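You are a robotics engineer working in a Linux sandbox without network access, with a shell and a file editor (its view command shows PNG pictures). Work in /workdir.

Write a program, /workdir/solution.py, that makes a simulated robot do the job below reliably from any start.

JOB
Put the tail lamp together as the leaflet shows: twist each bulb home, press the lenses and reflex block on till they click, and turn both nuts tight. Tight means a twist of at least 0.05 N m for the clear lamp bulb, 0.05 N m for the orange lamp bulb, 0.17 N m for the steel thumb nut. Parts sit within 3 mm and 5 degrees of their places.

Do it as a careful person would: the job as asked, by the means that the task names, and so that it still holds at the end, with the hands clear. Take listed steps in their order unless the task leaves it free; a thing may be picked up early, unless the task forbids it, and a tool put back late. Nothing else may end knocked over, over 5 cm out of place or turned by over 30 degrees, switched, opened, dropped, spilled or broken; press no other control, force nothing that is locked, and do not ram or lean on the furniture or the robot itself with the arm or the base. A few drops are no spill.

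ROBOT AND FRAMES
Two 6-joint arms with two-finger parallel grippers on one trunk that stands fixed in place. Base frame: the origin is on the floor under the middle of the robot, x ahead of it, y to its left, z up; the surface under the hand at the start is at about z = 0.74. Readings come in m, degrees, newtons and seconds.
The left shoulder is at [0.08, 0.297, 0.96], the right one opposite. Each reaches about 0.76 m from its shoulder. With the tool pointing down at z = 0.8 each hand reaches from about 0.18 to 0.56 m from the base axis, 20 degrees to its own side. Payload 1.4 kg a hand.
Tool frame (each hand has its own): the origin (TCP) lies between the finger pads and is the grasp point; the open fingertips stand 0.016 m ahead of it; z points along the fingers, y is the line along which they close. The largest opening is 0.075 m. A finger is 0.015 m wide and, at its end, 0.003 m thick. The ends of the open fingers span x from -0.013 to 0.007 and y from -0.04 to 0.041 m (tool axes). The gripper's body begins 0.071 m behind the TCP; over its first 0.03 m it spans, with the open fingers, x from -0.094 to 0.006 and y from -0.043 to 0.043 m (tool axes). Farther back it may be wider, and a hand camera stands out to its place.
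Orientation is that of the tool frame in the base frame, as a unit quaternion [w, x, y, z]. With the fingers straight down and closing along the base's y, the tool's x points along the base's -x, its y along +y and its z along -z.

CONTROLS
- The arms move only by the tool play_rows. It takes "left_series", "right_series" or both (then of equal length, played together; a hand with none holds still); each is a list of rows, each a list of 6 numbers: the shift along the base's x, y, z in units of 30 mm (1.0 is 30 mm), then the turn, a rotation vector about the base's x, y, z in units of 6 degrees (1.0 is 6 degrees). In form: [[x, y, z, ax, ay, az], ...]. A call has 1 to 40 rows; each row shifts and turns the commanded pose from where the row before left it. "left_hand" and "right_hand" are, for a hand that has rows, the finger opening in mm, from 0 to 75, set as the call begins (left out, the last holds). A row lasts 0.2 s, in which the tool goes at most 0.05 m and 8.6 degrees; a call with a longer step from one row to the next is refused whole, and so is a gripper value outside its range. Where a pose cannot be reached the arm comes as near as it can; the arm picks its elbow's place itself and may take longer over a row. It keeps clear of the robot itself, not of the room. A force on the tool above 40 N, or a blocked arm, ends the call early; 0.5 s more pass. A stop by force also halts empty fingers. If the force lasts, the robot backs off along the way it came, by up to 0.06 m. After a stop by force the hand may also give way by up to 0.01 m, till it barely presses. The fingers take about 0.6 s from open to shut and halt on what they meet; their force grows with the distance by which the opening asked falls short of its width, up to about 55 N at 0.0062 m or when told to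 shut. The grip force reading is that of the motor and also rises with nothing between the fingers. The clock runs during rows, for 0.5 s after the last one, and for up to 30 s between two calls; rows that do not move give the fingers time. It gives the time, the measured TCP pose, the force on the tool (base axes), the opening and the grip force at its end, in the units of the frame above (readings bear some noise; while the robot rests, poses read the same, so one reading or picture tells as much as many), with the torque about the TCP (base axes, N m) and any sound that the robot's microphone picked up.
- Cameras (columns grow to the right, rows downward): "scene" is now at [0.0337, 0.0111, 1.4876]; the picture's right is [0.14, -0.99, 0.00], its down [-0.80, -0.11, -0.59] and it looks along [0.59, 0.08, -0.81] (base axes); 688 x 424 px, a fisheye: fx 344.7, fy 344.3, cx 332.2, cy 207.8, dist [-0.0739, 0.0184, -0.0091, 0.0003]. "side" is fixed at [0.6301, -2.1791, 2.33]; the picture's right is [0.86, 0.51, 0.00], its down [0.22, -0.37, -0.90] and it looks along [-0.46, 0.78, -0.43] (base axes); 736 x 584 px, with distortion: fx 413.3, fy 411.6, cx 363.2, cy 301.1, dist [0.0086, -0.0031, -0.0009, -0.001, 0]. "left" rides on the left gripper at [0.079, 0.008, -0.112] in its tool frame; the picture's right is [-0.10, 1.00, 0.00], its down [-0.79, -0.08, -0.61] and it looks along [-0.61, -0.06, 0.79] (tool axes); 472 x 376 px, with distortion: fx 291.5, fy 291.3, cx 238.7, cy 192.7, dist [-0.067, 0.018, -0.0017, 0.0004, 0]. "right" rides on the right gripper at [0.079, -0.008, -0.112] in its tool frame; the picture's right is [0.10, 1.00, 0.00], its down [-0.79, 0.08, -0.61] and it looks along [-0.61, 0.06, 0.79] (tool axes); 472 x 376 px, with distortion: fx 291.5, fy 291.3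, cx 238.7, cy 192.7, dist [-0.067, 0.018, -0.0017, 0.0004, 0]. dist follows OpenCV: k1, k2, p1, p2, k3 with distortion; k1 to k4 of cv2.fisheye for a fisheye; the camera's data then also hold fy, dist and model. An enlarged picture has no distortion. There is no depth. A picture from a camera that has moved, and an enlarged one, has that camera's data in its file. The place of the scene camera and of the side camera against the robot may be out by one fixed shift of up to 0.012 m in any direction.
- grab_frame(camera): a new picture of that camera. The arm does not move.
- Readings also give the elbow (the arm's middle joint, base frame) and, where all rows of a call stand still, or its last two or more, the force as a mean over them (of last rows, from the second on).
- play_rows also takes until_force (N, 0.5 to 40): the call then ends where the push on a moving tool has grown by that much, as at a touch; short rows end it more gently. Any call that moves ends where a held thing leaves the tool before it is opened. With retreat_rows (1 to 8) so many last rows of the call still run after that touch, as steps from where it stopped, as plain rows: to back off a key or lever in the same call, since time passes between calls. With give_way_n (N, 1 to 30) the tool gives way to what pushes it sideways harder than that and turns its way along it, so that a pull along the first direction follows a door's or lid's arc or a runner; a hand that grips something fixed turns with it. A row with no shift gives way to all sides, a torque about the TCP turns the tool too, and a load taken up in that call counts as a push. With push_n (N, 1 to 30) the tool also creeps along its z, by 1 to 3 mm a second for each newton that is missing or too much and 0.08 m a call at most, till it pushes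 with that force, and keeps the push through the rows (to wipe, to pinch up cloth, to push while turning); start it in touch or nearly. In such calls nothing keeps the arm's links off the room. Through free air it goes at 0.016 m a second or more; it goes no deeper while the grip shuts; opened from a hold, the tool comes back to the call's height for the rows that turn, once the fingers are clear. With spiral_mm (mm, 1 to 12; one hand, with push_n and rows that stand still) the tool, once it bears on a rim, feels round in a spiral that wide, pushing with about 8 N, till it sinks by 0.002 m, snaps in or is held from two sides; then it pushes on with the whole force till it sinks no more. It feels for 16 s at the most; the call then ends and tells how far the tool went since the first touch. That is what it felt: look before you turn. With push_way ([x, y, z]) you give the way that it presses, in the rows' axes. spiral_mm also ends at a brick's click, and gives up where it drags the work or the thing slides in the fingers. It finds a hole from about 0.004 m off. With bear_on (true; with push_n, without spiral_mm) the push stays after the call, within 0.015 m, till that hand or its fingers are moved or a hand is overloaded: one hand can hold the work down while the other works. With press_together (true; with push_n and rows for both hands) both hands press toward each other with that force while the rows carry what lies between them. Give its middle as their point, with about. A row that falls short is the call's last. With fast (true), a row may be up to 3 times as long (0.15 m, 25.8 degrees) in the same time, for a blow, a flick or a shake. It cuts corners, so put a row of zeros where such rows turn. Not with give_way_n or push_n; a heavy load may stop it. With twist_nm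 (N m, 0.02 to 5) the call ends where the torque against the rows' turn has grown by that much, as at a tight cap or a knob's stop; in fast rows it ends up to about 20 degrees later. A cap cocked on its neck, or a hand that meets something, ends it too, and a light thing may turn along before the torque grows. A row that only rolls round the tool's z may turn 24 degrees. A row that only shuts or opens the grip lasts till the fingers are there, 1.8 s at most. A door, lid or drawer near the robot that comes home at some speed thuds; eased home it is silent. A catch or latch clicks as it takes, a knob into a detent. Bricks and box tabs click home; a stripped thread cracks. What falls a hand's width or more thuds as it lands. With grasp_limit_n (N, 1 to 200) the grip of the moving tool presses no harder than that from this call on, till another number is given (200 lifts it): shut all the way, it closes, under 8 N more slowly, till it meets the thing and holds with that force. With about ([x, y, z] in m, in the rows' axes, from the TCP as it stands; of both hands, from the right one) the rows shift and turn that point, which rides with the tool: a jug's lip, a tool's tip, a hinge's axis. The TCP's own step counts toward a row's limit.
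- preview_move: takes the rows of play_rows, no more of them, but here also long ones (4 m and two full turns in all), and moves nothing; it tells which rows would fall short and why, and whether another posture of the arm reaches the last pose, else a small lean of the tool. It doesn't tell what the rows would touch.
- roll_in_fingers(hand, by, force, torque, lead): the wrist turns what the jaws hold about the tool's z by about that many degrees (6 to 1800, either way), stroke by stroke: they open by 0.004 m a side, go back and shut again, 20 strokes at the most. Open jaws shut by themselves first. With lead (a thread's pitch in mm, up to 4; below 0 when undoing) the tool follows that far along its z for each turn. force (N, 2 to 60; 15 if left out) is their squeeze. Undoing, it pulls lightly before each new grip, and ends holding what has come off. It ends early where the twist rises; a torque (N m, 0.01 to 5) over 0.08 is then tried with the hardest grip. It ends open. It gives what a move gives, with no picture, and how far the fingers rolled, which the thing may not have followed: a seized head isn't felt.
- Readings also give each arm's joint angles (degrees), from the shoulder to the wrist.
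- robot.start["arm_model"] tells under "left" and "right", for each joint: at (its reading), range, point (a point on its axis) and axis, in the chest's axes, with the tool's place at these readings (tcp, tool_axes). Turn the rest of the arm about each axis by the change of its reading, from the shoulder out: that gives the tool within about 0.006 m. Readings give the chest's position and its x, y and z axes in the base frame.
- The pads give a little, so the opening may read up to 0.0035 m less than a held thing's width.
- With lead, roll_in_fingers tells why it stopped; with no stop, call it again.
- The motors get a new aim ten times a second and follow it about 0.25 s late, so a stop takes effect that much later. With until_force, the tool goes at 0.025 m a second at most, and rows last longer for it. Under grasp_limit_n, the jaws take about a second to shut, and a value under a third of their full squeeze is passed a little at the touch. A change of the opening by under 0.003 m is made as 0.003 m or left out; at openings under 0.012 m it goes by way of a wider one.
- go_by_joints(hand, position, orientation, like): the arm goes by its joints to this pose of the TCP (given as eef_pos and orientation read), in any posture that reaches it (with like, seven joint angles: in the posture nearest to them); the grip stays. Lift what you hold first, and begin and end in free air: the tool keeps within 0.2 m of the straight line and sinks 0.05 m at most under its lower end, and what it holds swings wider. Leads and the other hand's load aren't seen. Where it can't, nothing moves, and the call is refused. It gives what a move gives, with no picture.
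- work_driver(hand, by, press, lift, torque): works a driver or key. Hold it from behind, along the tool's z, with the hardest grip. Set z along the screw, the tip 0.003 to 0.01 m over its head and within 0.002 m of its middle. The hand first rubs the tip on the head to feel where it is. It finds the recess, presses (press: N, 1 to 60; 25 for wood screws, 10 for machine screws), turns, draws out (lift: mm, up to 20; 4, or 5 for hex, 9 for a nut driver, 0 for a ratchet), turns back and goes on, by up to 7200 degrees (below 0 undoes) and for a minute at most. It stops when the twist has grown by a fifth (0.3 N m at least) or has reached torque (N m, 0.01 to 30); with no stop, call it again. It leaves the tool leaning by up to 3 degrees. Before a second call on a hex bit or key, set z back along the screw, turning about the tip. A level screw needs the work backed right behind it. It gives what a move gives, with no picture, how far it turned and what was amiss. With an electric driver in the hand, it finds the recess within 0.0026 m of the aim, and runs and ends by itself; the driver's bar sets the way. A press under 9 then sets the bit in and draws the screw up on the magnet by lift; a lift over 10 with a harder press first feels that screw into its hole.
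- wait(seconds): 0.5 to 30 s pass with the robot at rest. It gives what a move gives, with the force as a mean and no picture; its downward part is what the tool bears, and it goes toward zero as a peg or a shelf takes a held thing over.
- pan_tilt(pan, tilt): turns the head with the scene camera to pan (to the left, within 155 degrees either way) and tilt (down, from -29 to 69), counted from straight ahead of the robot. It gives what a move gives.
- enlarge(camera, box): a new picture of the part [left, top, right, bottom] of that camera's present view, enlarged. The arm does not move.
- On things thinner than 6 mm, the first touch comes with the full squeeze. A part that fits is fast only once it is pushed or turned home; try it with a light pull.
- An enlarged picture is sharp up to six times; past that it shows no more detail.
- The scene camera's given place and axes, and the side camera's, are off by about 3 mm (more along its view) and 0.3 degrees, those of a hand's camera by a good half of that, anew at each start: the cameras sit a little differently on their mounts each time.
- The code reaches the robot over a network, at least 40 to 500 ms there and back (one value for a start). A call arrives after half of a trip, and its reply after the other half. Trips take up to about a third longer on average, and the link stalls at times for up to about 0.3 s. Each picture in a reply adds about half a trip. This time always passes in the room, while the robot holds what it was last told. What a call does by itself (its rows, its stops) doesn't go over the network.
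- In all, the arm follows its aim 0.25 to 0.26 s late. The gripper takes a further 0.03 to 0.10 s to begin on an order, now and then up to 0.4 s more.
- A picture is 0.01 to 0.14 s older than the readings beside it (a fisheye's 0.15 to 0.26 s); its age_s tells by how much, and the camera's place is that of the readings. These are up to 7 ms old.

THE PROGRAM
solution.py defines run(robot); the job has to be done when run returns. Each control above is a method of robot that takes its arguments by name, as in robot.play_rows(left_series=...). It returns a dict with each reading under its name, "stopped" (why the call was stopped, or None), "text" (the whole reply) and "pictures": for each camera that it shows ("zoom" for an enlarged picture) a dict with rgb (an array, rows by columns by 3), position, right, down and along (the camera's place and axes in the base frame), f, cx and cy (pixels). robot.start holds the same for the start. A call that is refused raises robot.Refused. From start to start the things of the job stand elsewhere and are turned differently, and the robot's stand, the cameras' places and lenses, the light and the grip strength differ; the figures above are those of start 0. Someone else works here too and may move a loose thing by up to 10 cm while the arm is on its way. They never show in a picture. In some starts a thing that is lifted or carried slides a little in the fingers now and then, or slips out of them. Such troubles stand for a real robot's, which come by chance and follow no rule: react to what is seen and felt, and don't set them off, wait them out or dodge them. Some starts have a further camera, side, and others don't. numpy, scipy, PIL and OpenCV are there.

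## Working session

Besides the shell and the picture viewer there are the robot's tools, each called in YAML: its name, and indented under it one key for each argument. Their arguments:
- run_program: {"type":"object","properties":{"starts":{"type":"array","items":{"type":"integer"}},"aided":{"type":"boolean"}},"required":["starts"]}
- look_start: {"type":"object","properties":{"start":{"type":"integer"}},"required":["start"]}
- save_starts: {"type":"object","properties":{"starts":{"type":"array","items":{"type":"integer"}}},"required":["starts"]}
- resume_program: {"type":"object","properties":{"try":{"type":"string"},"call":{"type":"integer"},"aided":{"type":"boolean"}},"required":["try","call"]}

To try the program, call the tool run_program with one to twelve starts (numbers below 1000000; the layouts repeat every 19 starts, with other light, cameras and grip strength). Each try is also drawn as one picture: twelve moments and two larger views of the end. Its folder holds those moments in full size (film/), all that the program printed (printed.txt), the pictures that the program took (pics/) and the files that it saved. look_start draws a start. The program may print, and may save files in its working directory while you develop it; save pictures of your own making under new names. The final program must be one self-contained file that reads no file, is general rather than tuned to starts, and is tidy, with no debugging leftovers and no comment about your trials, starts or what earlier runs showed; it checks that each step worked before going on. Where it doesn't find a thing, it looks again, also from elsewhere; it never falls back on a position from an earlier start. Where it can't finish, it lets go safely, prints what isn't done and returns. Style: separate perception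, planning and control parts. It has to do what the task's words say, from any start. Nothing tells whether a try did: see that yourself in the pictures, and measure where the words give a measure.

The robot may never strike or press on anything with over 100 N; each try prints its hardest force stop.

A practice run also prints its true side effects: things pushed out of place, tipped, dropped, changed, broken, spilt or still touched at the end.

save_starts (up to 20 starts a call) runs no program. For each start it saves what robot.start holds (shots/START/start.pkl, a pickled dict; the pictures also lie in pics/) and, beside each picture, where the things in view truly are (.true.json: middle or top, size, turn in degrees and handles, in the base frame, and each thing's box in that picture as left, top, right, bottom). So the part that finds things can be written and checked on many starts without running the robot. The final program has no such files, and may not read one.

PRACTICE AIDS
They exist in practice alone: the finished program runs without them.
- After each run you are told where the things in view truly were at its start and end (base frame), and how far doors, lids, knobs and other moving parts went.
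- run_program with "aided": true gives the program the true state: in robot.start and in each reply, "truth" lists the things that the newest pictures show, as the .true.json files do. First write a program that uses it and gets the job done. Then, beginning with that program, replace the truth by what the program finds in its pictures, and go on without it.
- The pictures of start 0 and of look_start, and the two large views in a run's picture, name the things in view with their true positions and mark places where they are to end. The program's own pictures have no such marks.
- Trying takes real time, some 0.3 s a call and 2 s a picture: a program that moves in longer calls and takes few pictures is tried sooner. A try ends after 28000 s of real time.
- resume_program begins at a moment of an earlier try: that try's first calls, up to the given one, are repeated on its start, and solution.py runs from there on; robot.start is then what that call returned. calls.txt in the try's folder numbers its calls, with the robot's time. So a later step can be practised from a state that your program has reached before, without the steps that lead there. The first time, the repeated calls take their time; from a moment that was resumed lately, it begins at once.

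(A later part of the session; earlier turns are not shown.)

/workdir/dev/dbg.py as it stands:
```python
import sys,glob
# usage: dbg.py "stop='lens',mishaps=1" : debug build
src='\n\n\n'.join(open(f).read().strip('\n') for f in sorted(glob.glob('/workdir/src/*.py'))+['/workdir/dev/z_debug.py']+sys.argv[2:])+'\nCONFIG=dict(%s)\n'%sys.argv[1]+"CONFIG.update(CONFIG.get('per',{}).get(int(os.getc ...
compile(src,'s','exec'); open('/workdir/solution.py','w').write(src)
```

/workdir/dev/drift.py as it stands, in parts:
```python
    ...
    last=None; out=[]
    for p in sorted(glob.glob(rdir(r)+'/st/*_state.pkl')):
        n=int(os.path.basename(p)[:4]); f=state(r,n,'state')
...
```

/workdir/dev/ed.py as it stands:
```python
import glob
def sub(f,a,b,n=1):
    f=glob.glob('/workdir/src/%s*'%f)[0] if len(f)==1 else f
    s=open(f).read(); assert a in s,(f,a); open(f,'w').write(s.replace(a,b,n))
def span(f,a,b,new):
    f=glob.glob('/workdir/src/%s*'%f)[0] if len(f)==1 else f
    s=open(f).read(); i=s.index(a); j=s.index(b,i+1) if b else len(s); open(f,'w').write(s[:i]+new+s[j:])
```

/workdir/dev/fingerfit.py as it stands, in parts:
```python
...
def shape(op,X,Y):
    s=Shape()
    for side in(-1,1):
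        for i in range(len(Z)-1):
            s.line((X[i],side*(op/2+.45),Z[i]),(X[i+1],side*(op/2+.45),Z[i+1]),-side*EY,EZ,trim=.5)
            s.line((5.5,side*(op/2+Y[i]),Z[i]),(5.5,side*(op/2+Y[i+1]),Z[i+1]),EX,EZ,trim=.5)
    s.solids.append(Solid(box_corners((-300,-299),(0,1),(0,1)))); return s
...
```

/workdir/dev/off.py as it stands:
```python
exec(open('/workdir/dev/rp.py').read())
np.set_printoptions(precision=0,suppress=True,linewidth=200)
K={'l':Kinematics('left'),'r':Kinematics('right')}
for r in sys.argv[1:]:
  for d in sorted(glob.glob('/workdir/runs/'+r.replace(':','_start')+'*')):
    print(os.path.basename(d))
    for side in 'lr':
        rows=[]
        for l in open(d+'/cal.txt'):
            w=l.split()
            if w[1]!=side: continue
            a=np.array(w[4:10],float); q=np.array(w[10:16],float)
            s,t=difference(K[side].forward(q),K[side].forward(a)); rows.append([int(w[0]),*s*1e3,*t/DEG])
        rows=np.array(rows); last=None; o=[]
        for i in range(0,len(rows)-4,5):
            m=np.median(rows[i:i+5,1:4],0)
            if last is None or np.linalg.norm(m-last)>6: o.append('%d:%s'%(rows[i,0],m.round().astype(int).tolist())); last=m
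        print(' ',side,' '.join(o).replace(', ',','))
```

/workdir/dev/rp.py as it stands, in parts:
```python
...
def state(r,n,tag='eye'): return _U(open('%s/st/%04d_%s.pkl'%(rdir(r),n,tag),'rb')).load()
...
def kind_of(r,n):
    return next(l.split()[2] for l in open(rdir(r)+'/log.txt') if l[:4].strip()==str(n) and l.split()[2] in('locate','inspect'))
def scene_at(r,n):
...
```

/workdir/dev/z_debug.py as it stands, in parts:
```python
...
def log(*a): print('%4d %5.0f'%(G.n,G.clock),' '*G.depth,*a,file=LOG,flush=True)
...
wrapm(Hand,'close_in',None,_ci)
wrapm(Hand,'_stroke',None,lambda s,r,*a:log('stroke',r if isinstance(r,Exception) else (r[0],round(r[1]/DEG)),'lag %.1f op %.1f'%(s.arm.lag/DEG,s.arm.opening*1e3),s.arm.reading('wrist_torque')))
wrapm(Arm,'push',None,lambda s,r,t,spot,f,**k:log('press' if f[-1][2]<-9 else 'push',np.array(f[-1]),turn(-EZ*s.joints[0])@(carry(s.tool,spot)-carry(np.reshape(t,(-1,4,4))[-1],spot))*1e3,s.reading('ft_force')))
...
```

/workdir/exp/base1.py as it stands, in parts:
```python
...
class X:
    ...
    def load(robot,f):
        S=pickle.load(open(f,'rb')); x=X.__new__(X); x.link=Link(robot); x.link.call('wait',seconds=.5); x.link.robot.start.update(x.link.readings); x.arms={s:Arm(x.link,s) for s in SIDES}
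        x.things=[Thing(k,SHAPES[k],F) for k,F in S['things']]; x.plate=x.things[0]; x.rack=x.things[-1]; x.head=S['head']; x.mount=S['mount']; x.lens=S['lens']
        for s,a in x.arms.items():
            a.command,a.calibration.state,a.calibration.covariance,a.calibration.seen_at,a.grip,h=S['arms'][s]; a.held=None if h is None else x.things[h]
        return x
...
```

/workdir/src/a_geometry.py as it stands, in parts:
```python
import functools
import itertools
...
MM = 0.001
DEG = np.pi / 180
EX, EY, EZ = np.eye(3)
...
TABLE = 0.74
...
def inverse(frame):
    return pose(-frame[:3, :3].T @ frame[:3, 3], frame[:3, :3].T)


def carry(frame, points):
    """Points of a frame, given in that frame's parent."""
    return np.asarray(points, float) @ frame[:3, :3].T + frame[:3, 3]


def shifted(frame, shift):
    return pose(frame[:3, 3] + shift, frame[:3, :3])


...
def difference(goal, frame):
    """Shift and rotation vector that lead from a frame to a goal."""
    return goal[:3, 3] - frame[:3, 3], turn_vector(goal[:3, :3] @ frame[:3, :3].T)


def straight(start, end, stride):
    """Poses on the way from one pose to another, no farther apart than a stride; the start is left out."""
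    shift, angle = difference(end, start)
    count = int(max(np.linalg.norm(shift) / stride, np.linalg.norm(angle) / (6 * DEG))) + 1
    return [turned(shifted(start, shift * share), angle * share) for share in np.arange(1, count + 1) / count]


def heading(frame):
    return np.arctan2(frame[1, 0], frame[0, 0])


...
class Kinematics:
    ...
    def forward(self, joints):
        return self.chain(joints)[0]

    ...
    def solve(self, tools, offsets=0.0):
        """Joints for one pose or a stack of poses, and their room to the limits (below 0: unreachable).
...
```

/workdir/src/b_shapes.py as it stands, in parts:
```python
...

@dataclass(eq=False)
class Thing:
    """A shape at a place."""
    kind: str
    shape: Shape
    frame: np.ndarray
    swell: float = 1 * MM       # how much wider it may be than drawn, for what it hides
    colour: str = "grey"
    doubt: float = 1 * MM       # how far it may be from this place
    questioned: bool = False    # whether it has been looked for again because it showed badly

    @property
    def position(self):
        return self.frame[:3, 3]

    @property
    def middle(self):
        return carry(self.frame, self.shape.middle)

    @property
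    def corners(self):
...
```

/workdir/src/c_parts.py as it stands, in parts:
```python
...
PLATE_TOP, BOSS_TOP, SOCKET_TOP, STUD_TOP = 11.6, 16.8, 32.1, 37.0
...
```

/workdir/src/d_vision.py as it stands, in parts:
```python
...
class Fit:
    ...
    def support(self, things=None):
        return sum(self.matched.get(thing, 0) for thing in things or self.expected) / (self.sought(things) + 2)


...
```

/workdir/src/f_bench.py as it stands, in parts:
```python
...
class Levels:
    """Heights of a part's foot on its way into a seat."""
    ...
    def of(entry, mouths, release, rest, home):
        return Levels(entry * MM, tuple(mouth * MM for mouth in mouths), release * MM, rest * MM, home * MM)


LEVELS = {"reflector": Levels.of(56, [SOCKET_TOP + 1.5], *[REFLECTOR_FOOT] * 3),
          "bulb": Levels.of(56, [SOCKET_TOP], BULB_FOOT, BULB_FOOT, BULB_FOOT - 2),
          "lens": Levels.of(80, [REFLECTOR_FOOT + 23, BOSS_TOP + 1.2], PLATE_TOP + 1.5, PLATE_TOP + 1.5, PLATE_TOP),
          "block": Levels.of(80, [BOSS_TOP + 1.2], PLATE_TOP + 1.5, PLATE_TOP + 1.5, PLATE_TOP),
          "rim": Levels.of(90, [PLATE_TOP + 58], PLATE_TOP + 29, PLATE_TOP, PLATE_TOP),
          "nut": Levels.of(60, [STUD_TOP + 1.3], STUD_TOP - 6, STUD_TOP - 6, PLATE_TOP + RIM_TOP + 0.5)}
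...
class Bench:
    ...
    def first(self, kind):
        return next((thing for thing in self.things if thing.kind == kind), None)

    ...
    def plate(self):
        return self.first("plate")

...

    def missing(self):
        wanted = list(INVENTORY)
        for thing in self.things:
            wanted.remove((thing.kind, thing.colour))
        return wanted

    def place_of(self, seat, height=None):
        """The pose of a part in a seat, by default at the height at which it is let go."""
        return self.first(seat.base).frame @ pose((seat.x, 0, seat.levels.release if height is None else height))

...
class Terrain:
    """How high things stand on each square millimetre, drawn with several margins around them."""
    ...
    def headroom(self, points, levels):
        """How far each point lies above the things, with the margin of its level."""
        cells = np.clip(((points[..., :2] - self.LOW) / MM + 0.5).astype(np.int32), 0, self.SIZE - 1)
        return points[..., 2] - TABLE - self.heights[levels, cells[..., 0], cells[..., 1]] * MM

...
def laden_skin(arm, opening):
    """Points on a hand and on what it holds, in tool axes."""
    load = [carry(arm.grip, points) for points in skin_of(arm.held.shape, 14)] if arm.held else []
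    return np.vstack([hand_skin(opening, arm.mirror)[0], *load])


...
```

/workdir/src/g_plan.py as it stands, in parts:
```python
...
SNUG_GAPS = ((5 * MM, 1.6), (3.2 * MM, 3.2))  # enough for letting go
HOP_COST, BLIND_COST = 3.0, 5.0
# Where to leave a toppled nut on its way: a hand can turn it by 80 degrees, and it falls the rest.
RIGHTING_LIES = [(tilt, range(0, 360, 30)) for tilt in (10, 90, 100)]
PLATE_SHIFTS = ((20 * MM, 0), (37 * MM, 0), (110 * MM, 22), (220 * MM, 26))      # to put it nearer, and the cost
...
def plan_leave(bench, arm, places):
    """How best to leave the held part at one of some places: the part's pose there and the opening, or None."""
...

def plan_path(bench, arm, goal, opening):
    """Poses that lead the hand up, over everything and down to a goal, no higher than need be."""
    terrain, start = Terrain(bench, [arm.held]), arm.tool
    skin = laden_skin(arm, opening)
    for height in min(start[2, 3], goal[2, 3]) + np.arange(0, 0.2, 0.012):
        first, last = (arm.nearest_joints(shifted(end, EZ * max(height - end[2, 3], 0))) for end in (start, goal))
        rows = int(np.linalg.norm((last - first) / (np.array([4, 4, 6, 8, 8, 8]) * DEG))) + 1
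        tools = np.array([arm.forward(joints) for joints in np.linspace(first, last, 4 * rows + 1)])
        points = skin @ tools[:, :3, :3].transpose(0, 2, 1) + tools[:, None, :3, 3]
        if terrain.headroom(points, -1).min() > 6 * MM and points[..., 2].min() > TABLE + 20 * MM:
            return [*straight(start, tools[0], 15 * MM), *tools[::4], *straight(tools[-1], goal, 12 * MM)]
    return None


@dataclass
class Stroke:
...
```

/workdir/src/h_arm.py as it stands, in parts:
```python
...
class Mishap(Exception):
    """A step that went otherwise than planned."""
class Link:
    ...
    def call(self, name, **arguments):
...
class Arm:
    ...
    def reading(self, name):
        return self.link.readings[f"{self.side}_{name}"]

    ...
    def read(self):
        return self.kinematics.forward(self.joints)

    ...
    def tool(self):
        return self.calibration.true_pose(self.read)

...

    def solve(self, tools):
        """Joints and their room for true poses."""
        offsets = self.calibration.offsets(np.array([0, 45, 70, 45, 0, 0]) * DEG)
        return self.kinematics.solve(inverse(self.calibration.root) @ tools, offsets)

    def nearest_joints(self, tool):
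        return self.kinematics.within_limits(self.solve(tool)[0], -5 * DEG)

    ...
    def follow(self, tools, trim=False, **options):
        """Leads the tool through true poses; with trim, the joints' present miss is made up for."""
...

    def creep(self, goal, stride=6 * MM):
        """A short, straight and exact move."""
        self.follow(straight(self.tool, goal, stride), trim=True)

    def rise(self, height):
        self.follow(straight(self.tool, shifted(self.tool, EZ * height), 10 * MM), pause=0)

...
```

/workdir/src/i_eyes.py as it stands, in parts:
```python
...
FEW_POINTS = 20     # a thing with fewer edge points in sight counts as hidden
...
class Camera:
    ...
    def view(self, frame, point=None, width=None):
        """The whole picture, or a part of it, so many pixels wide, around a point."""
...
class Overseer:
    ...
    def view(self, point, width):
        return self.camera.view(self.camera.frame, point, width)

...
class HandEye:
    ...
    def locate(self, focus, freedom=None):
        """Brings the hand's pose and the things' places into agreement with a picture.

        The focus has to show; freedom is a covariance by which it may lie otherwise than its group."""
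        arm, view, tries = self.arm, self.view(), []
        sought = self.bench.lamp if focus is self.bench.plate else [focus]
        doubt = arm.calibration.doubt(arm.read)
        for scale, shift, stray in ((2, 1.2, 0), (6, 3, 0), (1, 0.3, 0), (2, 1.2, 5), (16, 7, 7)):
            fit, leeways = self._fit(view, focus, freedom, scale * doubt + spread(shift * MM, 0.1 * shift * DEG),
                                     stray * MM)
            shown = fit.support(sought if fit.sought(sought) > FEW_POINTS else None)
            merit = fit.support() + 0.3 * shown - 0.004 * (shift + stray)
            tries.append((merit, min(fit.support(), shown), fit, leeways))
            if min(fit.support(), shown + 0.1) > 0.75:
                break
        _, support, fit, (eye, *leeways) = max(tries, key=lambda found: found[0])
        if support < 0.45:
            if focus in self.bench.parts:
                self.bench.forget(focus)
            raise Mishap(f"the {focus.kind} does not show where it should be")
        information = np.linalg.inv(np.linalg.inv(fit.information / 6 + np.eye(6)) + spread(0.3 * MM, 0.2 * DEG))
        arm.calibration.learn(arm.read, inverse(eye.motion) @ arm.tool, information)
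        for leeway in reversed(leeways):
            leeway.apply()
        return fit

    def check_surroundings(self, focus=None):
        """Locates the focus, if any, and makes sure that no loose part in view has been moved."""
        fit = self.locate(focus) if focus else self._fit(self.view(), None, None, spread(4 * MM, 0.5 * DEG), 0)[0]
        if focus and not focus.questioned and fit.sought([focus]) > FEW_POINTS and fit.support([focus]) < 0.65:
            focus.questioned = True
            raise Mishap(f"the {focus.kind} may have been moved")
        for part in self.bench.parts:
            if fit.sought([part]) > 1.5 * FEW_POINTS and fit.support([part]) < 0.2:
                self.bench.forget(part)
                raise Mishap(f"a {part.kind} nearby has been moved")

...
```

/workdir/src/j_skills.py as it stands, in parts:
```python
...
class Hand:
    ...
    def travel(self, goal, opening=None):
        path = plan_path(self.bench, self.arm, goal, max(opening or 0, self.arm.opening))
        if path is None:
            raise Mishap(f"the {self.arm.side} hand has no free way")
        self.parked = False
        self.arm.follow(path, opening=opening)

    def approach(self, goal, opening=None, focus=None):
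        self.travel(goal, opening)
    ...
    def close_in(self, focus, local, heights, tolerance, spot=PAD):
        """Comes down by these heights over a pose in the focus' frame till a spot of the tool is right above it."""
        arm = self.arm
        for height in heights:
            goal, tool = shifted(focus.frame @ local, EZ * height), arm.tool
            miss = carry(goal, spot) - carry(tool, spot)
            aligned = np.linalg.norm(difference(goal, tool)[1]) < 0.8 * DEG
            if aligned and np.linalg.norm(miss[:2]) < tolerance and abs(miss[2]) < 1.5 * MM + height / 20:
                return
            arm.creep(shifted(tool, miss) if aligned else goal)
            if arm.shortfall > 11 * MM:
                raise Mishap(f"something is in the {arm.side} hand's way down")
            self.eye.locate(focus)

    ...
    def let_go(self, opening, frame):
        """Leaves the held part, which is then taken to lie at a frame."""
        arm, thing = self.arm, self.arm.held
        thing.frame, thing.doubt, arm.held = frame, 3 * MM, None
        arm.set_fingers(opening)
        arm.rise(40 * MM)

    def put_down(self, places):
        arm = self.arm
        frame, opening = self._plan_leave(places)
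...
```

```bash
cd /workdir; cat > /tmp/e3.py <<'E'
exec(open('/workdir/dev/ed.py').read())
span('h','''    @property
    def shortfall(self):''','    def solve(self, tools):','')
sub('h','''    def creep(self, goal, stride=6 * MM):''','''    def check_unhindered(self):
        """Makes sure that nothing keeps the hand beside or above its aim."""
        x, y, z = difference(self.read, self.kinematics.forward(self.aim))[0]
        if np.linalg.norm([x, y, max(z, 0)]) > 18 * MM:
            raise Mishap(f"something is in the {self.side} hand's way")

    def restate(self):
        """Tells the robot the commanded pose outright, since the rows lose track of it in a stop."""
        x, y, z, w = Rotation.from_matrix(self.command[:3, :3]).as_quat().tolist()
        with contextlib.suppress(Mishap):
            self.link.call("go_by_joints", hand=self.side, position=self.command[:3, 3].tolist(),
                           orientation=[w, x, y, z], like=list(self.reading("joint angles")))

    def creep(self, goal, stride=6 * MM):''')
sub('j','''            if arm.shortfall > 11 * MM:
                raise Mishap(f"something is in the {arm.side} hand's way down")
''','''            arm.check_unhindered()
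''')
sub('j','''        self.arm.follow(path, opening=opening)
''','''        self.arm.follow(path, opening=opening)
        self.arm.check_unhindered()
''')
sub('j','''            arm.rise(40 * MM)
        if arm.held:
''','''            arm.rise(40 * MM)
        arm.restate()
        if arm.held:
''')
sub('f','BOSS_TOP + 1.2]','BOSS_TOP + 0.5]',2)
sub('f','PLATE_TOP + 1.5, PLATE_TOP + 1.5,','PLATE_TOP + 1.2, PLATE_TOP + 1.5,',2)
sub('f','"rim": Levels.of(90,','"rim": Levels.of(105,')
sub('g','''    skin = laden_skin(arm, opening)
''','''    skin, clearance = laden_skin(arm, opening), 6 * MM + (DROOP * arm.held.shape.radius if arm.held else 0)
''')
sub('g','.min() > 6 * MM and points','.min() > clearance and points')
sub('g','HOP_COST, BLIND_COST = 3.0, 5.0\n','HOP_COST, BLIND_COST = 3.0, 5.0\nDROOP = 0.08        # how far a carried part may hang below its path, in parts of its radius\n')
sub('a','import functools','import contextlib\nimport functools')
E
python /tmp/e3.py; head -20 src/a_geometry.py; python - <<'E'
import pickle; print([k for k in pickle.load(open('/workdir/shots/0/start.pkl','rb'))])
E
cat > /tmp/t9.py <<'E'
exec(open('/workdir/dev/rp.py').read())
np.set_printoptions(precision=0,suppress=True,linewidth=200)
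for d in sorted(glob.glob('/workdir/runs/0[34]*_*')):
    if not os.path.exists(d+'/log.txt'): continue
    r=os.path.basename(d).replace('_start',':'); ls=[l.split() for l in open(d+'/log.txt')]
    for i,w in enumerate(ls):
        if len(w)>3 and w[2] in('INSERT','PUT_DOWN') and ls[i-1][2]=='inspect' and ls[i-1][3] in('rim','plate'):
            try: f,e=state(r,int(ls[i-1][0])-1)[:2]
            except Exception as x: continue
            A=e.arm; o=[]
            if w[2]=='INSERT':
                seat=[s for s in f.bench.seats if s.kind=='rim'][0]; seat.levels=LEVELS['rim']; place=f.bench.place_of(seat); up=seat.levels.entry-seat.levels.release
            else:
                ns=sorted(int(os.path.basename(p)[:4]) for p in glob.glob(d+'/st/*_state.pkl')); n=min(x for x in ns if x>int(w[0]))
                place=state(r,n,'state').bench.first(A.held.kind).frame; up=.06
            p=plan_leave(f.bench,A,[place])
            if not p: print(r,w[:3],'no leave'); continue
            goal=shifted(p[0]@inverse(A.grip),EZ*up)
            for DROOP in (0,.08):
                path=plan_path(f.bench,A,goal,A.opening); o.append(path and round((max(t[2,3] for t in path)-TABLE)*1e3))
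            print(r,w[0],w[2][0],A.held.kind,o,end='; ')
E
python /tmp/t9.py
```

```text
import contextlib
import functools
import itertools
from dataclasses import dataclass, replace

import cv2
import numpy as np
from scipy import ndimage
from scipy.spatial import ConvexHull
from scipy.spatial.transform import Rotation

# =============================================================================
# Geometry: poses are 4 x 4 matrices, lengths are in metres, angles in radians
# =============================================================================

MM = 0.001
DEG = np.pi / 180
EX, EY, EZ = np.eye(3)
SIDES = ("left", "right")
TABLE = 0.74
['stopped', 'text', 'clock', 'left_eef_pos', 'left_orientation', 'left_ft_force', 'left_wrist_torque', 'left_opening', 'left_gripper_force', 'left_joint angles', 'left_elbow', 'right_eef_pos', 'right_orientation', 'right_ft_force', 'right_wrist_torque', 'right_opening', 'right_gripper_force', 'right_joint angles', 'right_elbow', 'chest position', 'chest axes', 'head pan, tilt', 'pictures', 'arm_model']Traceback (most recent call last):
  File "/tmp/t9.py", line 16, in <module>
    p=plan_leave(f.bench,A,[place])
  File "/workdir/src/g_plan.py", line 327, in plan_leave
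    terrain, options = Terrain(bench, [arm.held]), []
                       ~~~~~~~^^^^^^^^^^^^^^^^^^^
  File "/workdir/src/f_bench.py", line 141, in __init__
    for thing in [CHEST, *bench.things, *(HAZARD.at(pose((*spot[:2], TABLE))) for spot in bench.hazards)]:
                                                                                          ^^^^^^^^^^^^^
AttributeError: 'Bench' object has no attribute 'hazards'
```

```bash
cd /workdir; sed -i 's/A=e.arm; o=\[\]/A=e.arm; o=[]; f.bench.hazards=[]/' /tmp/t9.py; python /tmp/t9.py
```

```text
031:41 60 P plate [101, 101]; 031:41 756 P rim [76, 76]; 031:41 776 I rim [123, 126]; 031:42 706 I rim [124, 126]; 031:46 40 P plate [97, 97]; 031:46 948 I rim [120, 121]; 031:47 78 P plate [98, 98]; 031:47 852 P rim [77, 77]; 031:47 872 I rim [131, 134]; 031:54 76 P plate [97, 97]; 031:70 722 I rim [125, 129]; 031:74 759 I rim [121, 124]; 032:76 703 I rim [123, 124]; 032:77 688 I rim [124, 132]; 032:78 689 I rim [123, 127]; 032:81 731 I rim [124, 126]; 032:82 670 P rim [115, 127]; 032:82 687 P rim [78, 78]; 032:82 703 I rim [None, None]; 032:82 724 I rim [123, 123]; 032:83 725 I rim [124, 127]; 033:86 78 P plate [96, 96]; 033:87 709 I rim [125, 128]; 033:88 868 I rim [123, 129]; 033:91 741 I rim [130, 139]; 033:94 658 I rim [124, 125]; 037:103 40 P plate [96, 96]; 037:103 741 I rim [121, 122]; 037:104 120 P plate [99, 99]; 037:104 914 P rim [76, 76]; 037:104 936 I rim [123, 125]; 037:105 76 P plate [98, 98]; 037:105 101 P plate [97, 97]; 037:108 778 I rim [123, 126]; 037:112 825 I rim [123, 128]; 037:98 60 P plate [97, 97]; 037:98 102 P plate [98, 98]; 037:98 778 P rim [76, 76]; 037:98 800 I rim [123, 128]; 038:101 649 P rim [116, 129]; 038:101 669 P rim [77, 77]; 038:101 689 I rim [None, None]; 038:101 712 I rim [124, 135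]; 038:124 78 P plate [97, 97]; 038:143 80 P plate [96, 96]; 038:97 683 I rim [124, 127]; 039:124 80 P plate [98, 98]; 039:124 832 P rim [79, 79]; 039:124 852 I rim [124, 124]; 039:143 88 P plate [96, 96]; 040:143 961 P rim [80, 80]; 040:143 987 I rim [123, 124]; 
```

```bash
cd /workdir; cat > /tmp/t10.py <<'E'
exec(open('/workdir/dev/rp.py').read())
np.set_printoptions(precision=0,suppress=True,linewidth=200)
for r,n in (('038:101',688),('032:82',702)):
    f,e=state(r,n)[:2]; A=e.arm; f.bench.hazards=[]
    seat=[s for s in f.bench.seats if s.kind=='rim'][0]; seat.levels=LEVELS['rim']
    p=plan_leave(f.bench,A,[f.bench.place_of(seat)]); goal=shifted(p[0]@inverse(A.grip),EZ*.0644)
    print(A.solve(A.tool)[0]/DEG,A.solve(goal)[0]/DEG,(A.tool@A.grip)[:3,3]*1e3,heading(A.tool@A.grip)/DEG,p[0][:3,3]*1e3,heading(p[0])/DEG,f.bench.leaflet.ravel()*1e3)
    T=Terrain(f.bench,[A.held]); skin=laden_skin(A,A.opening)
    a,b=(A.nearest_joints(shifted(t,EZ*(.9-t[2,3]))) for t in (A.tool,goal))
    for q in np.linspace(a,b,7):
        P=carry(A.forward(q),skin); h=T.headroom(P,-1); print('  ',round(h.min()*1e3),P[h.argmin()]*1e3)
E
python /tmp/t10.py
```

```text
[ -2.  30. 117.  35. -10.  88.] [13. 47. 65. 59. -3. 21.] [ 552. -301.  755.] 179.85809898560086 [540. -40. 781.] -99.11643695243005 [1000. -343.  999. -343.  989. -341.  898. -321.  848. -310.  803. -300.  790. -297.  786. -296.  784. -295.  783. -294.  782. -291.  781. -283.  779. -266.  745.  126.  745.  127.  746.  130.  747.
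  131.  749.  132.  760.  134.  813.  142.  853.  148.  900.  155.  982.  167.  996.  169. 1000.  169.]
   131 [ 735. -341.  871.]
   119 [ 560. -214.  882.]
   -112 [ 762. -148.  879.]
   68 [ 566. -114.  888.]
   67 [ 560. -156.  887.]
   65 [ 561. -156.  885.]
   61 [524. 106. 881.]
[-20.  37. 104.  41. -10.  86.] [11. 50. 61. 61. -2. 17.] [ 555. -455.  756.] 164.43535390599018 [519. -42. 781.] -95.17462019166304 [1000. -340.  998. -340.  988. -338.  932. -326.  840. -306.  776. -292.  767. -290.  759. -288.  755. -286.  754. -283.  753. -279.  729.    9.  721.  106.  720.  127.  720.  129.  721.  132.  723.
  133.  729.  134.  781.  142.  895.  159.  922.  163.  997.  174. 1000.  174.]
   131 [ 741. -467.  871.]
   134 [ 770. -414.  874.]
   -114 [ 787. -281.  877.]
   -110 [ 772. -152.  881.]
   -108 [727. -35. 883.]
   64 [ 548. -142.  884.]
   61 [493. 103. 881.]
```

```bash
cd /workdir; cat > /tmp/e4.py <<'E'
exec(open('/workdir/dev/ed.py').read())
span('g','def plan_path(','\n\n@dataclass\nclass Stroke','''def plan_path(bench, arm, goal, opening):
    """Poses that lead the hand up, over everything and down to a goal, no higher and no more bowed than need be."""
    terrain, start = Terrain(bench, [arm.held]), arm.tool
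    skin, clearance = laden_skin(arm, opening), 6 * MM + (DROOP * arm.held.shape.radius if arm.held else 0)
    for bow, height in itertools.product((0, 0.05, 0.1), min(start[2, 3], goal[2, 3]) + np.arange(0, 0.2, 0.012)):
        first, last = (arm.nearest_joints(shifted(end, EZ * max(height - end[2, 3], 0))) for end in (start, goal))
        rows = int(np.linalg.norm((last - first) / (np.array([4, 4, 6, 8, 8, 8]) * DEG))) + 1
        tools = np.array([arm.forward(joints) for joints in np.linspace(first, last, 4 * rows + 1)])
        tools[:, 0, 3] -= bow * np.sin(np.linspace(0, np.pi, len(tools)))
        points = skin @ tools[:, :3, :3].transpose(0, 2, 1) + tools[:, None, :3, 3]
        free = terrain.headroom(points, -1).min() > clearance and points[..., 2].min() > TABLE + 20 * MM
        if free and (not bow or arm.solve(tools)[1].min() > 0):
            return [*straight(start, tools[0], 15 * MM), *tools[::4], *straight(tools[-1], goal, 12 * MM)]
    return None
''')
E
python /tmp/e4.py; python /tmp/t9.py | tr ';' '\n' | grep -E "None|:82 703|101 689"; python dev/dbg.py "mishaps=8,real=4500,resume=('039_start143',808)"
```

```text
 032:82 703 I rim [124, 127]
 038:101 689 I rim [124, 129]
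```

resume_program:
  try: "039_start143"
  call: 808
  aided: true

```text
start 143: the program ran to its end; ended at 1516 s after 236 calls; force stops 1, the hardest at 43 N; side effects: tl nut is still touched; picture: runs/043_start143/film.png
truly, at the start (base frame, m): lamp back plate middle [0.58, -0.018, 0.758], turned -46.0 degrees; lamp reflector middle [0.351, 0.162, 0.751], turned 50.0 degrees; lamp reflector middle [0.186, 0.153, 0.751], turned 133.0 degrees; lamp reflector middle [0.295, 0.253, 0.751], turned -20.0 degrees; lamp reflector middle [0.351, -0.04, 0.751], turned 31.0 degrees; lamp rim middle [0.618, 0.085, 0.746], turned -46.0 degrees; clear lamp bulb middle [0.561, -0.29, 0.75], turned -75.0 degrees; orange lamp bulb middle [0.291, 0.086, 0.751], turned -146.0 degrees; clear lamp bulb middle [0.413, -0.074, 0.751], turned 127.0 degrees; clear lamp bulb middle [0.305, 0.018, 0.751], turned 163.0 degrees; red lens middle [0.791, -0.149, 0.769], turned 13.0 degrees; orange lens middle [0.63, -0.239, 0.769], turned 152.0 degrees; clear lens middle [0.538, -0.185, 0.769], turned 152.0 degrees; red lens middle [0.743, -0.278, 0.769], turned -120.0 degrees; red reflex block middle [0.72, -0.383, 0.753], turned 46.0 degrees; steel thumb nut middle [0.434, 0.263, 0.748], turned -34.0 degrees
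truly, at the end (base frame, m): lamp back plate middle [0.411, 0.131, 0.758], turned -61.0 degrees; lamp reflector middle [0.387, 0.174, 0.769], turned 48.0 degrees; lamp reflector middle [0.356, 0.229, 0.769], turned -31.0 degrees; lamp reflector middle [0.418, 0.118, 0.769], turned 46.0 degrees; lamp rim middle [0.412, 0.132, 0.758], turned -61.0 degrees; orange lamp bulb middle [0.388, 0.173, 0.782], turned 128.0 degrees; clear lamp bulb middle [0.419, 0.117, 0.782], turned -131.0 degrees; clear lamp bulb middle [0.45, 0.061, 0.782], turned -133.0 degrees; red lens middle [0.356, 0.229, 0.781], turned 29.0 degrees; orange lens middle [0.388, 0.173, 0.781], turned -151.0 degrees; clear lens middle [0.419, 0.117, 0.781], turned -151.0 degrees; red lens middle [0.45, 0.061, 0.781], turned 29.0 degrees; red reflex block middle [0.474, 0.021, 0.765], turned -61.0 degrees; steel thumb nut middle [0.329, 0.278, 0.778], turned -30.0 degrees; steel thumb nut middle [0.513, 0.351, 0.748], turned 6.0 degrees
Mishap: something is in the right hand's way.
Mishap: something is in the right hand's way.
Mishap: the plate may have been moved.
CRASH
```

```bash
cd /workdir; dev/sum.sh 043; python dev/off.py 043
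```

```text
== 043_start143
 |818 Rblo 35>35 **835 something is in the right hand's way** |846 Rblo 35>35 **863 something is in the right hand's way** |874 Rblo 30>30t |899 Lblo 10>10 m. **937 the plate may have been moved**!p |951 Lrim 5>5t |973 Rrim 35>35 m. |1001 Lnut 0>0 m. tw
Traceback
  File "solution.py", line 2629, in run
    try: G.fitter.work(); G.fitter.leave()
         ~13^^
  File "solution.py", line 2391, in work
    self.attempt(self.advance)
    ~12^^^^^^^^^^^^^^
  File "solution.py", line 2407, in attempt
    action()
    ~6^^
  File "solution.py", line 2551, in g
    try: r=f(self,*a,**k)
           ~^^^^^^^^^^^^^
  File "solution.py", line 2429, in advance
    self.fasten(filled[0])
    ~11^^^^^^^^^^^
  File "solution.py", line 2481, in fasten
    self.twist_home(seat)
    ~15^^^^^^
  File "solution.py", line 2494, in twist_home
    if not hand.twist(seat, stroke, most):
           ~10^^^^^^^^^^^^^^^^^^^^
  File "solution.py", line 2551, in g
    try: r=f(self,*a,**k)
           ~^^^^^^^^^^^^^
  File "solution.py", line 2338, in twist
    tight, angle = self._stroke(arc, stroke, TIGHT_LAG[thing.kind], warily=room < 0.1 * MM)
                   ~12^^^^^^^^^^^^^^^^^^^^^^^^^^^^^^^^^^^^^^^^^^^^^^^^^^^^^^^^^^^^
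  File "solution.py", line 2557, in g
    if after: after(self,r,*a,**k)
              ~5^^^^^^^^^^^^^^^
TypeError: <lambda>() got an unexpected keyword argument 'warily'

END 1044 t=1516 undone 2 real 1128 cpu 17
043_start143
  l 902:[1,1,-1]
  r 820:[-1,-2,-1]
```

```bash
cd /workdir; sed -i "s/wrapm(Hand,'_stroke',None,lambda s,r,\*a:/wrapm(Hand,'_stroke',None,lambda s,r,*a,**k:/" dev/z_debug.py; dev/lg 043:143 830 838; dev/lg 043:143 860 864; dev/lg 043:143 934 938; cat > /tmp/t11.py <<'E'
exec(open('/workdir/dev/rp.py').read())
np.set_printoptions(precision=1,suppress=True,linewidth=200)
for r,n,tag in (('043:143',835,'state'),('043:143',863,'state'),('039:143',799,'eye'),('039:143',802,'eye'),('039:143',804,'eye'),('039:143',806,'eye')):
    f=state(r,n,tag); f=f[0] if tag=='eye' else f; A=f.arms[1]
    print(n,'aim',A.aim/DEG,'joints',A.joints/DEG,A.reading('joint angles'),'F',A.reading('ft_force'),A.reading('wrist_torque'))
    print('   ',carry(inverse(f.bench.plate.frame),(A.tool@A.grip)[:3,3])*1e3,difference(A.read,A.kinematics.forward(A.aim))[0]*1e3,[s.levels.entry for s in f.bench.seats if s.kind=='block'])
E
python /tmp/t11.py
```

```text
831 inspect block x1 sup 0.94 [-0.2 0.1 0.2] [0. -0.4 -0.] op 57.2 T[169.7 -114.6 37.] tilt 0 est[169.2 -116.1 37.5] 
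831 INSERT right reflex block
833 locate r plate x1 sup 0.93/0.90 n261 [-3.3 6.7 -1.] [0.5 0.3 0.9] slide [-0.2 1.7 0. -0.2] 
834 inspect block x1 sup 0.96 [0.3 0. -0.3] [-0. -0.4 0.] op 57.2 T[117.9 -5.9 83.] tilt 1 est[121.8 -6.2 83.3] 
835 close_in -> [-5.5 6.2 68.3] [1.2 1.6 0.3]
835 MISHAP something is in the right hand's way
837 PUT_DOWN right
861 locate r plate x1 sup 0.94/0.89 n255 [-3.2 7.2 -1.1] [0.3 0.2 0.9] slide [0.1 0.7 0. 0.1] 
862 inspect block x1 sup 0.97 [-0.2 -0.1 0.8] [0. -2.6 -0.1] op 57.6 T[114.3 -6.2 83.] tilt 1 est[118.2 -5.9 83.] 
863 close_in -> [-1.5 6.6 68.4] [1.8 1.3 0.3]
863 MISHAP something is in the right hand's way
934 CHECK_SEATED left reflex block
935 locate l block x1 sup 0.96/0.00 n0 [-0. -0.8 -0.5] [-0.1 -0.1 -0.] slide [0. 0. 0. 0.] T[126.3 0.9 26.] tilt 0 est[127. 0. 26.1] 
935 PRESS left
937 locate l plate x1 sup 0.94/0.86 n247 [-0.5 -0.8 0.4] [-0. -0.1 -0.1] slide [-0. -0.3 0. 0.] 
937 MISHAP the plate may have been moved
835 aim [ 30.7  64.6  41.9  67.2  36.2 -87.2] joints [ 30.7  62.9  41.5  70.3  38.1 -87.6] [30.6, 62.8, 0.0, 41.8, 70.1, 51.9, -87.5] F [-11.5, -5.1, 5.2] [0.07, -0.13, 0.01]
    [121.   -5.7  68.3] [-8.9  1.  18.3] [0.062]
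863 aim [ 30.9  64.3  42.3  67.1  34.5 -86.8] joints [ 30.9  63.8  39.4  70.9  36.7 -87. ] [31.1, 63.6, 0.0, 39.9, 70.6, 53.3, -86.9] F [-4.8, -2.9, 5.1] [0.11, 0.01, 0.01]
    [120.5  -1.7  68.4] [-5.8  4.6 18.8] [0.062]
799 aim [ 31.   61.7  45.8  66.1  36.9 -86.7] joints [ 30.6  63.   41.8  69.6  38.6 -86.9] [30.5, 62.9, 0.0, 42.1, 69.4, 51.4, -86.9] F [5.5, 1.7, 5.4] [0.03, -0.08, -0.07]
    [124.5  -0.1  70. ] [-0.4  1.5  7.9] [0.062]
802 aim [ 31.8  61.1  48.3  62.7  32.7 -85.4] joints [ 31.4  60.8  45.7  66.4  36.4 -85.8] [31.3, 60.8, 0.0, 45.6, 66.4, 53.6, -85.8] F [3.3, 1.3, 6.5] [-0.02, 0.23, 0.07]
    [120.   -3.7  69.3] [-6.4  5.  17.8] [0.062]
804 aim [ 32.   63.6  53.6  54.9  30.3 -85.1] joints [ 31.6  59.3  49.7  62.9  37.1 -83.9] [31.4, 59.4, 0.0, 49.6, 63.0, 52.9, -83.9] F [2.4, -0.9, 20.1] [-0.31, 0.77, 0.12]
    [117.1  -4.2  65.1] [-12.1  10.9  59.4] [0.062]
806 aim [ 32.5  67.8  55.5  49.7  27.  -86.7] joints [ 31.6  59.6  50.1  62.3  37.2 -83.8] [31.5, 59.7, 0.0, 49.8, 62.5, 52.8, -84.0] F [-2.9, -5.7, 30.8] [-0.33, 0.95, 0.04]
    [119.7  -2.5  65.8] [-12.4  17.  102. ] [0.062]
```

```bash
cd /workdir; cat > /tmp/e5.py <<'E'
exec(open('/workdir/dev/ed.py').read())
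sub('f','''    def missing(self):''','''    def whole(self, thing):
        """A thing with all that is fitted to it."""
        return self.lamp if thing is self.plate else [thing]

    def missing(self):''')
sub('i','''        arm, view, tries = self.arm, self.view(), []
        sought = self.bench.lamp if focus is self.bench.plate else [focus]
''','''        arm, view, sought, tries = self.arm, self.view(), self.bench.whole(focus), []
''')
span('i','''        if focus and not focus.questioned''','''            focus.questioned = True''','''        whole = self.bench.whole(focus)
        if focus and not focus.questioned and fit.sought(whole) > FEW_POINTS and fit.support(whole) < 0.65:
''')
E
python /tmp/e5.py; python dev/dbg.py "mishaps=10,real=4500"
```

```text
(no output)
```

run_program:
  starts: [152,153]
  aided: true

```text
start 152: the program ran to its end; ended at 2040 s after 1316 calls; force stops 0; side effects: none; picture: runs/044_start152/film.png
truly, at the start (base frame, m): lamp back plate middle [0.54, 0.065, 0.758], turned -90.0 degrees; lamp reflector middle [0.374, 0.388, 0.751], turned -94.0 degrees; lamp reflector middle [0.382, 0.281, 0.751], turned 2.0 degrees; lamp reflector middle [0.343, 0.119, 0.751], turned -39.0 degrees; lamp rim middle [0.659, 0.056, 0.746], turned -82.0 degrees; clear lamp bulb middle [0.439, -0.174, 0.751], turned -147.0 degrees; orange lamp bulb middle [0.38, 0.033, 0.751], turned -90.0 degrees; clear lamp bulb middle [0.689, 0.289, 0.751], turned 56.0 degrees; clear lamp bulb middle [0.452, 0.425, 0.751], turned 146.0 degrees; red lens middle [0.418, -0.258, 0.769], turned 64.0 degrees; orange lens middle [0.538, -0.288, 0.769], turned 67.0 degrees; clear lens middle [0.522, -0.168, 0.769], turned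 79.0 degrees; red lens middle [0.648, -0.198, 0.769], turned -168.0 degrees; red reflex block middle [0.389, -0.07, 0.753], turned -144.0 degrees; steel thumb nut middle [0.512, 0.292, 0.748], turned -28.0 degrees
truly, at the end (base frame, m): lamp back plate middle [0.537, 0.069, 0.758], turned -93.0 degrees; lamp reflector middle [0.536, 0.052, 0.769], turned -157.0 degrees; lamp reflector middle [0.539, 0.116, 0.769], turned -41.0 degrees; lamp reflector middle [0.542, 0.181, 0.769], turned -24.0 degrees; lamp rim middle [0.537, 0.068, 0.758], turned -93.0 degrees; orange lamp bulb middle [0.54, 0.116, 0.782], turned 4.0 degrees; clear lamp bulb middle [0.533, -0.011, 0.782], turned 170.0 degrees; clear lamp bulb middle [0.536, 0.053, 0.782], turned 156.0 degrees; red lens middle [0.533, -0.011, 0.781], turned 177.0 degrees; orange lens middle [0.54, 0.116, 0.781], turned 87.0 degrees; clear lens middle [0.536, 0.053, 0.781], turned 87.0 degrees; red lens middle [0.543, 0.18, 0.781], turned 177.0 degrees; red reflex block middle [0.531, -0.058, 0.765], turned -93.0 degrees; steel thumb nut middle [0.546, 0.236, 0.772], turned -49.0 degrees; steel thumb nut middle [0.529, -0.099, 0.772], turned 64.0 degrees

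start 153: the program ran to its end; ended at 1933 s after 1181 calls; force stops 0; side effects: none; picture: runs/044_start153/film.png
truly, at the start (base frame, m): lamp back plate middle [0.532, -0.021, 0.758], turned -90.0 degrees; lamp reflector middle [0.373, 0.093, 0.751], turned -57.0 degrees; lamp reflector middle [0.419, 0.292, 0.751], turned 114.0 degrees; lamp reflector middle [0.672, 0.253, 0.751], turned 114.0 degrees; lamp reflector middle [0.687, 0.399, 0.751], turned 96.0 degrees; lamp rim middle [0.638, 0.011, 0.746], turned -93.0 degrees; clear lamp bulb middle [0.451, -0.212, 0.751], turned 155.0 degrees; orange lamp bulb middle [0.371, -0.205, 0.751], turned -162.0 degrees; clear lamp bulb middle [0.376, 0.198, 0.751], turned -174.0 degrees; clear lamp bulb middle [0.503, 0.285, 0.751], turned -98.0 degrees; red lens middle [0.604, -0.344, 0.769], turned -19.0 degrees; orange lens middle [0.456, -0.29, 0.769], turned -86.0 degrees; clear lens middle [0.446, -0.416, 0.769], turned 56.0 degrees; red lens middle [0.659, -0.254, 0.769], turned 102.0 degrees; red reflex block middle [0.402, -0.092, 0.753], turned 118.0 degrees; steel thumb nut middle [0.538, 0.224, 0.748], turned -67.0 degrees
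truly, at the end (base frame, m): lamp back plate middle [0.519, -0.012, 0.758], turned -94.0 degrees; lamp reflector middle [0.526, 0.1, 0.769], turned -49.0 degrees; lamp reflector middle [0.523, 0.035, 0.769], turned 51.0 degrees; lamp reflector middle [0.518, -0.028, 0.769], turned 61.0 degrees; lamp rim middle [0.519, -0.012, 0.758], turned -94.0 degrees; clear lamp bulb middle [0.518, -0.028, 0.782], turned 43.0 degrees; clear lamp bulb middle [0.526, 0.1, 0.782], turned 2.0 degrees; red lens middle [0.514, -0.092, 0.781], turned 86.0 degrees; orange lens middle [0.522, 0.036, 0.781], turned -4.0 degrees; clear lens middle [0.518, -0.028, 0.781], turned 86.0 degrees; red lens middle [0.526, 0.1, 0.781], turned -94.0 degrees; red reflex block middle [0.511, -0.139, 0.765], turned 86.0 degrees; steel thumb nut middle [0.509, -0.18, 0.772], turned -146.0 degrees; steel thumb nut middle [0.53, 0.156, 0.772], turned -145.0 degrees
Mishap: the reflector does not show where it should be.
```

```bash
cd /workdir; dev/sum.sh 044
```

```text
== 044_start152
 |31 Lref 15>15 m. |71 Lref 20>20 m.s. |111 Lref 25>25 m.s. |147 Lref 35>35 m.s. |193 Lbul 40>-40 m.s. twT |260 Lbul 40>-40 m. twT |313 Lbul 40>-40 m. twT |364 Lbul 45>-35 m.s. twT |420 Rlen 40>40 m. m.s.!p |471 Rlen 10>10t |491 Llen 35>35 m. m.s.!p |547 Rlen 35>35 m.s. m.s.!p |607 Rlen 35>35t |625 Llen 35>35 m. m.s.!p |675 Rblo 35>35 m.s.!p |721 Rrim 45>45 m.s.. |779 Lnut -10>-10 m. tw~33T |1133 Lnut 45>45 m.s. tw~15T
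END 1316 t=2040 undone 0 real 2308 cpu 91
== 044_start153
 |31 Lref 20>20 F:ref **33 the reflector does not show where it should be** |44 Lref 20>20 m. |72 Lref 25>25 m. |102 Lref 40>40 m.s. |134 Lref 40>40 m.s. |170 Rbul 0>0t |188 Lbul 40>-40 m. twT |244 Lbul 40>-40 m.s. twT |300 Lbul -35>45 m. twT |352 Rbul -10>-10t |370 Rbul 40>-40 m. twT |417 Rlen 30>30 m. m.!p |460 Rlen 40>40 m. m.s.!p |512 Rlen 30>30 m. m.s.!p |561 Rlen 45>45t |584 Llen -10>-10 m. m.s.!p |635 Rblo 35>35 m.!p |673 Rrim 35>35 m.s. |711 Lnut -10>-10 m.s. tw~26T |1008 Lnut 15>15t |1031 Rnut 10>10 m. tw~11T
END 1181 t=1933 undone 0 real 2056 cpu 97
```

```bash
cd /workdir; python dev/dbg.py "mishaps=10,real=12000"; df -h /workdir | tail -1; du -sh runs
```

```text
/dev/vda        252G  5.6G   76G   7% /
3.5G	runs
```

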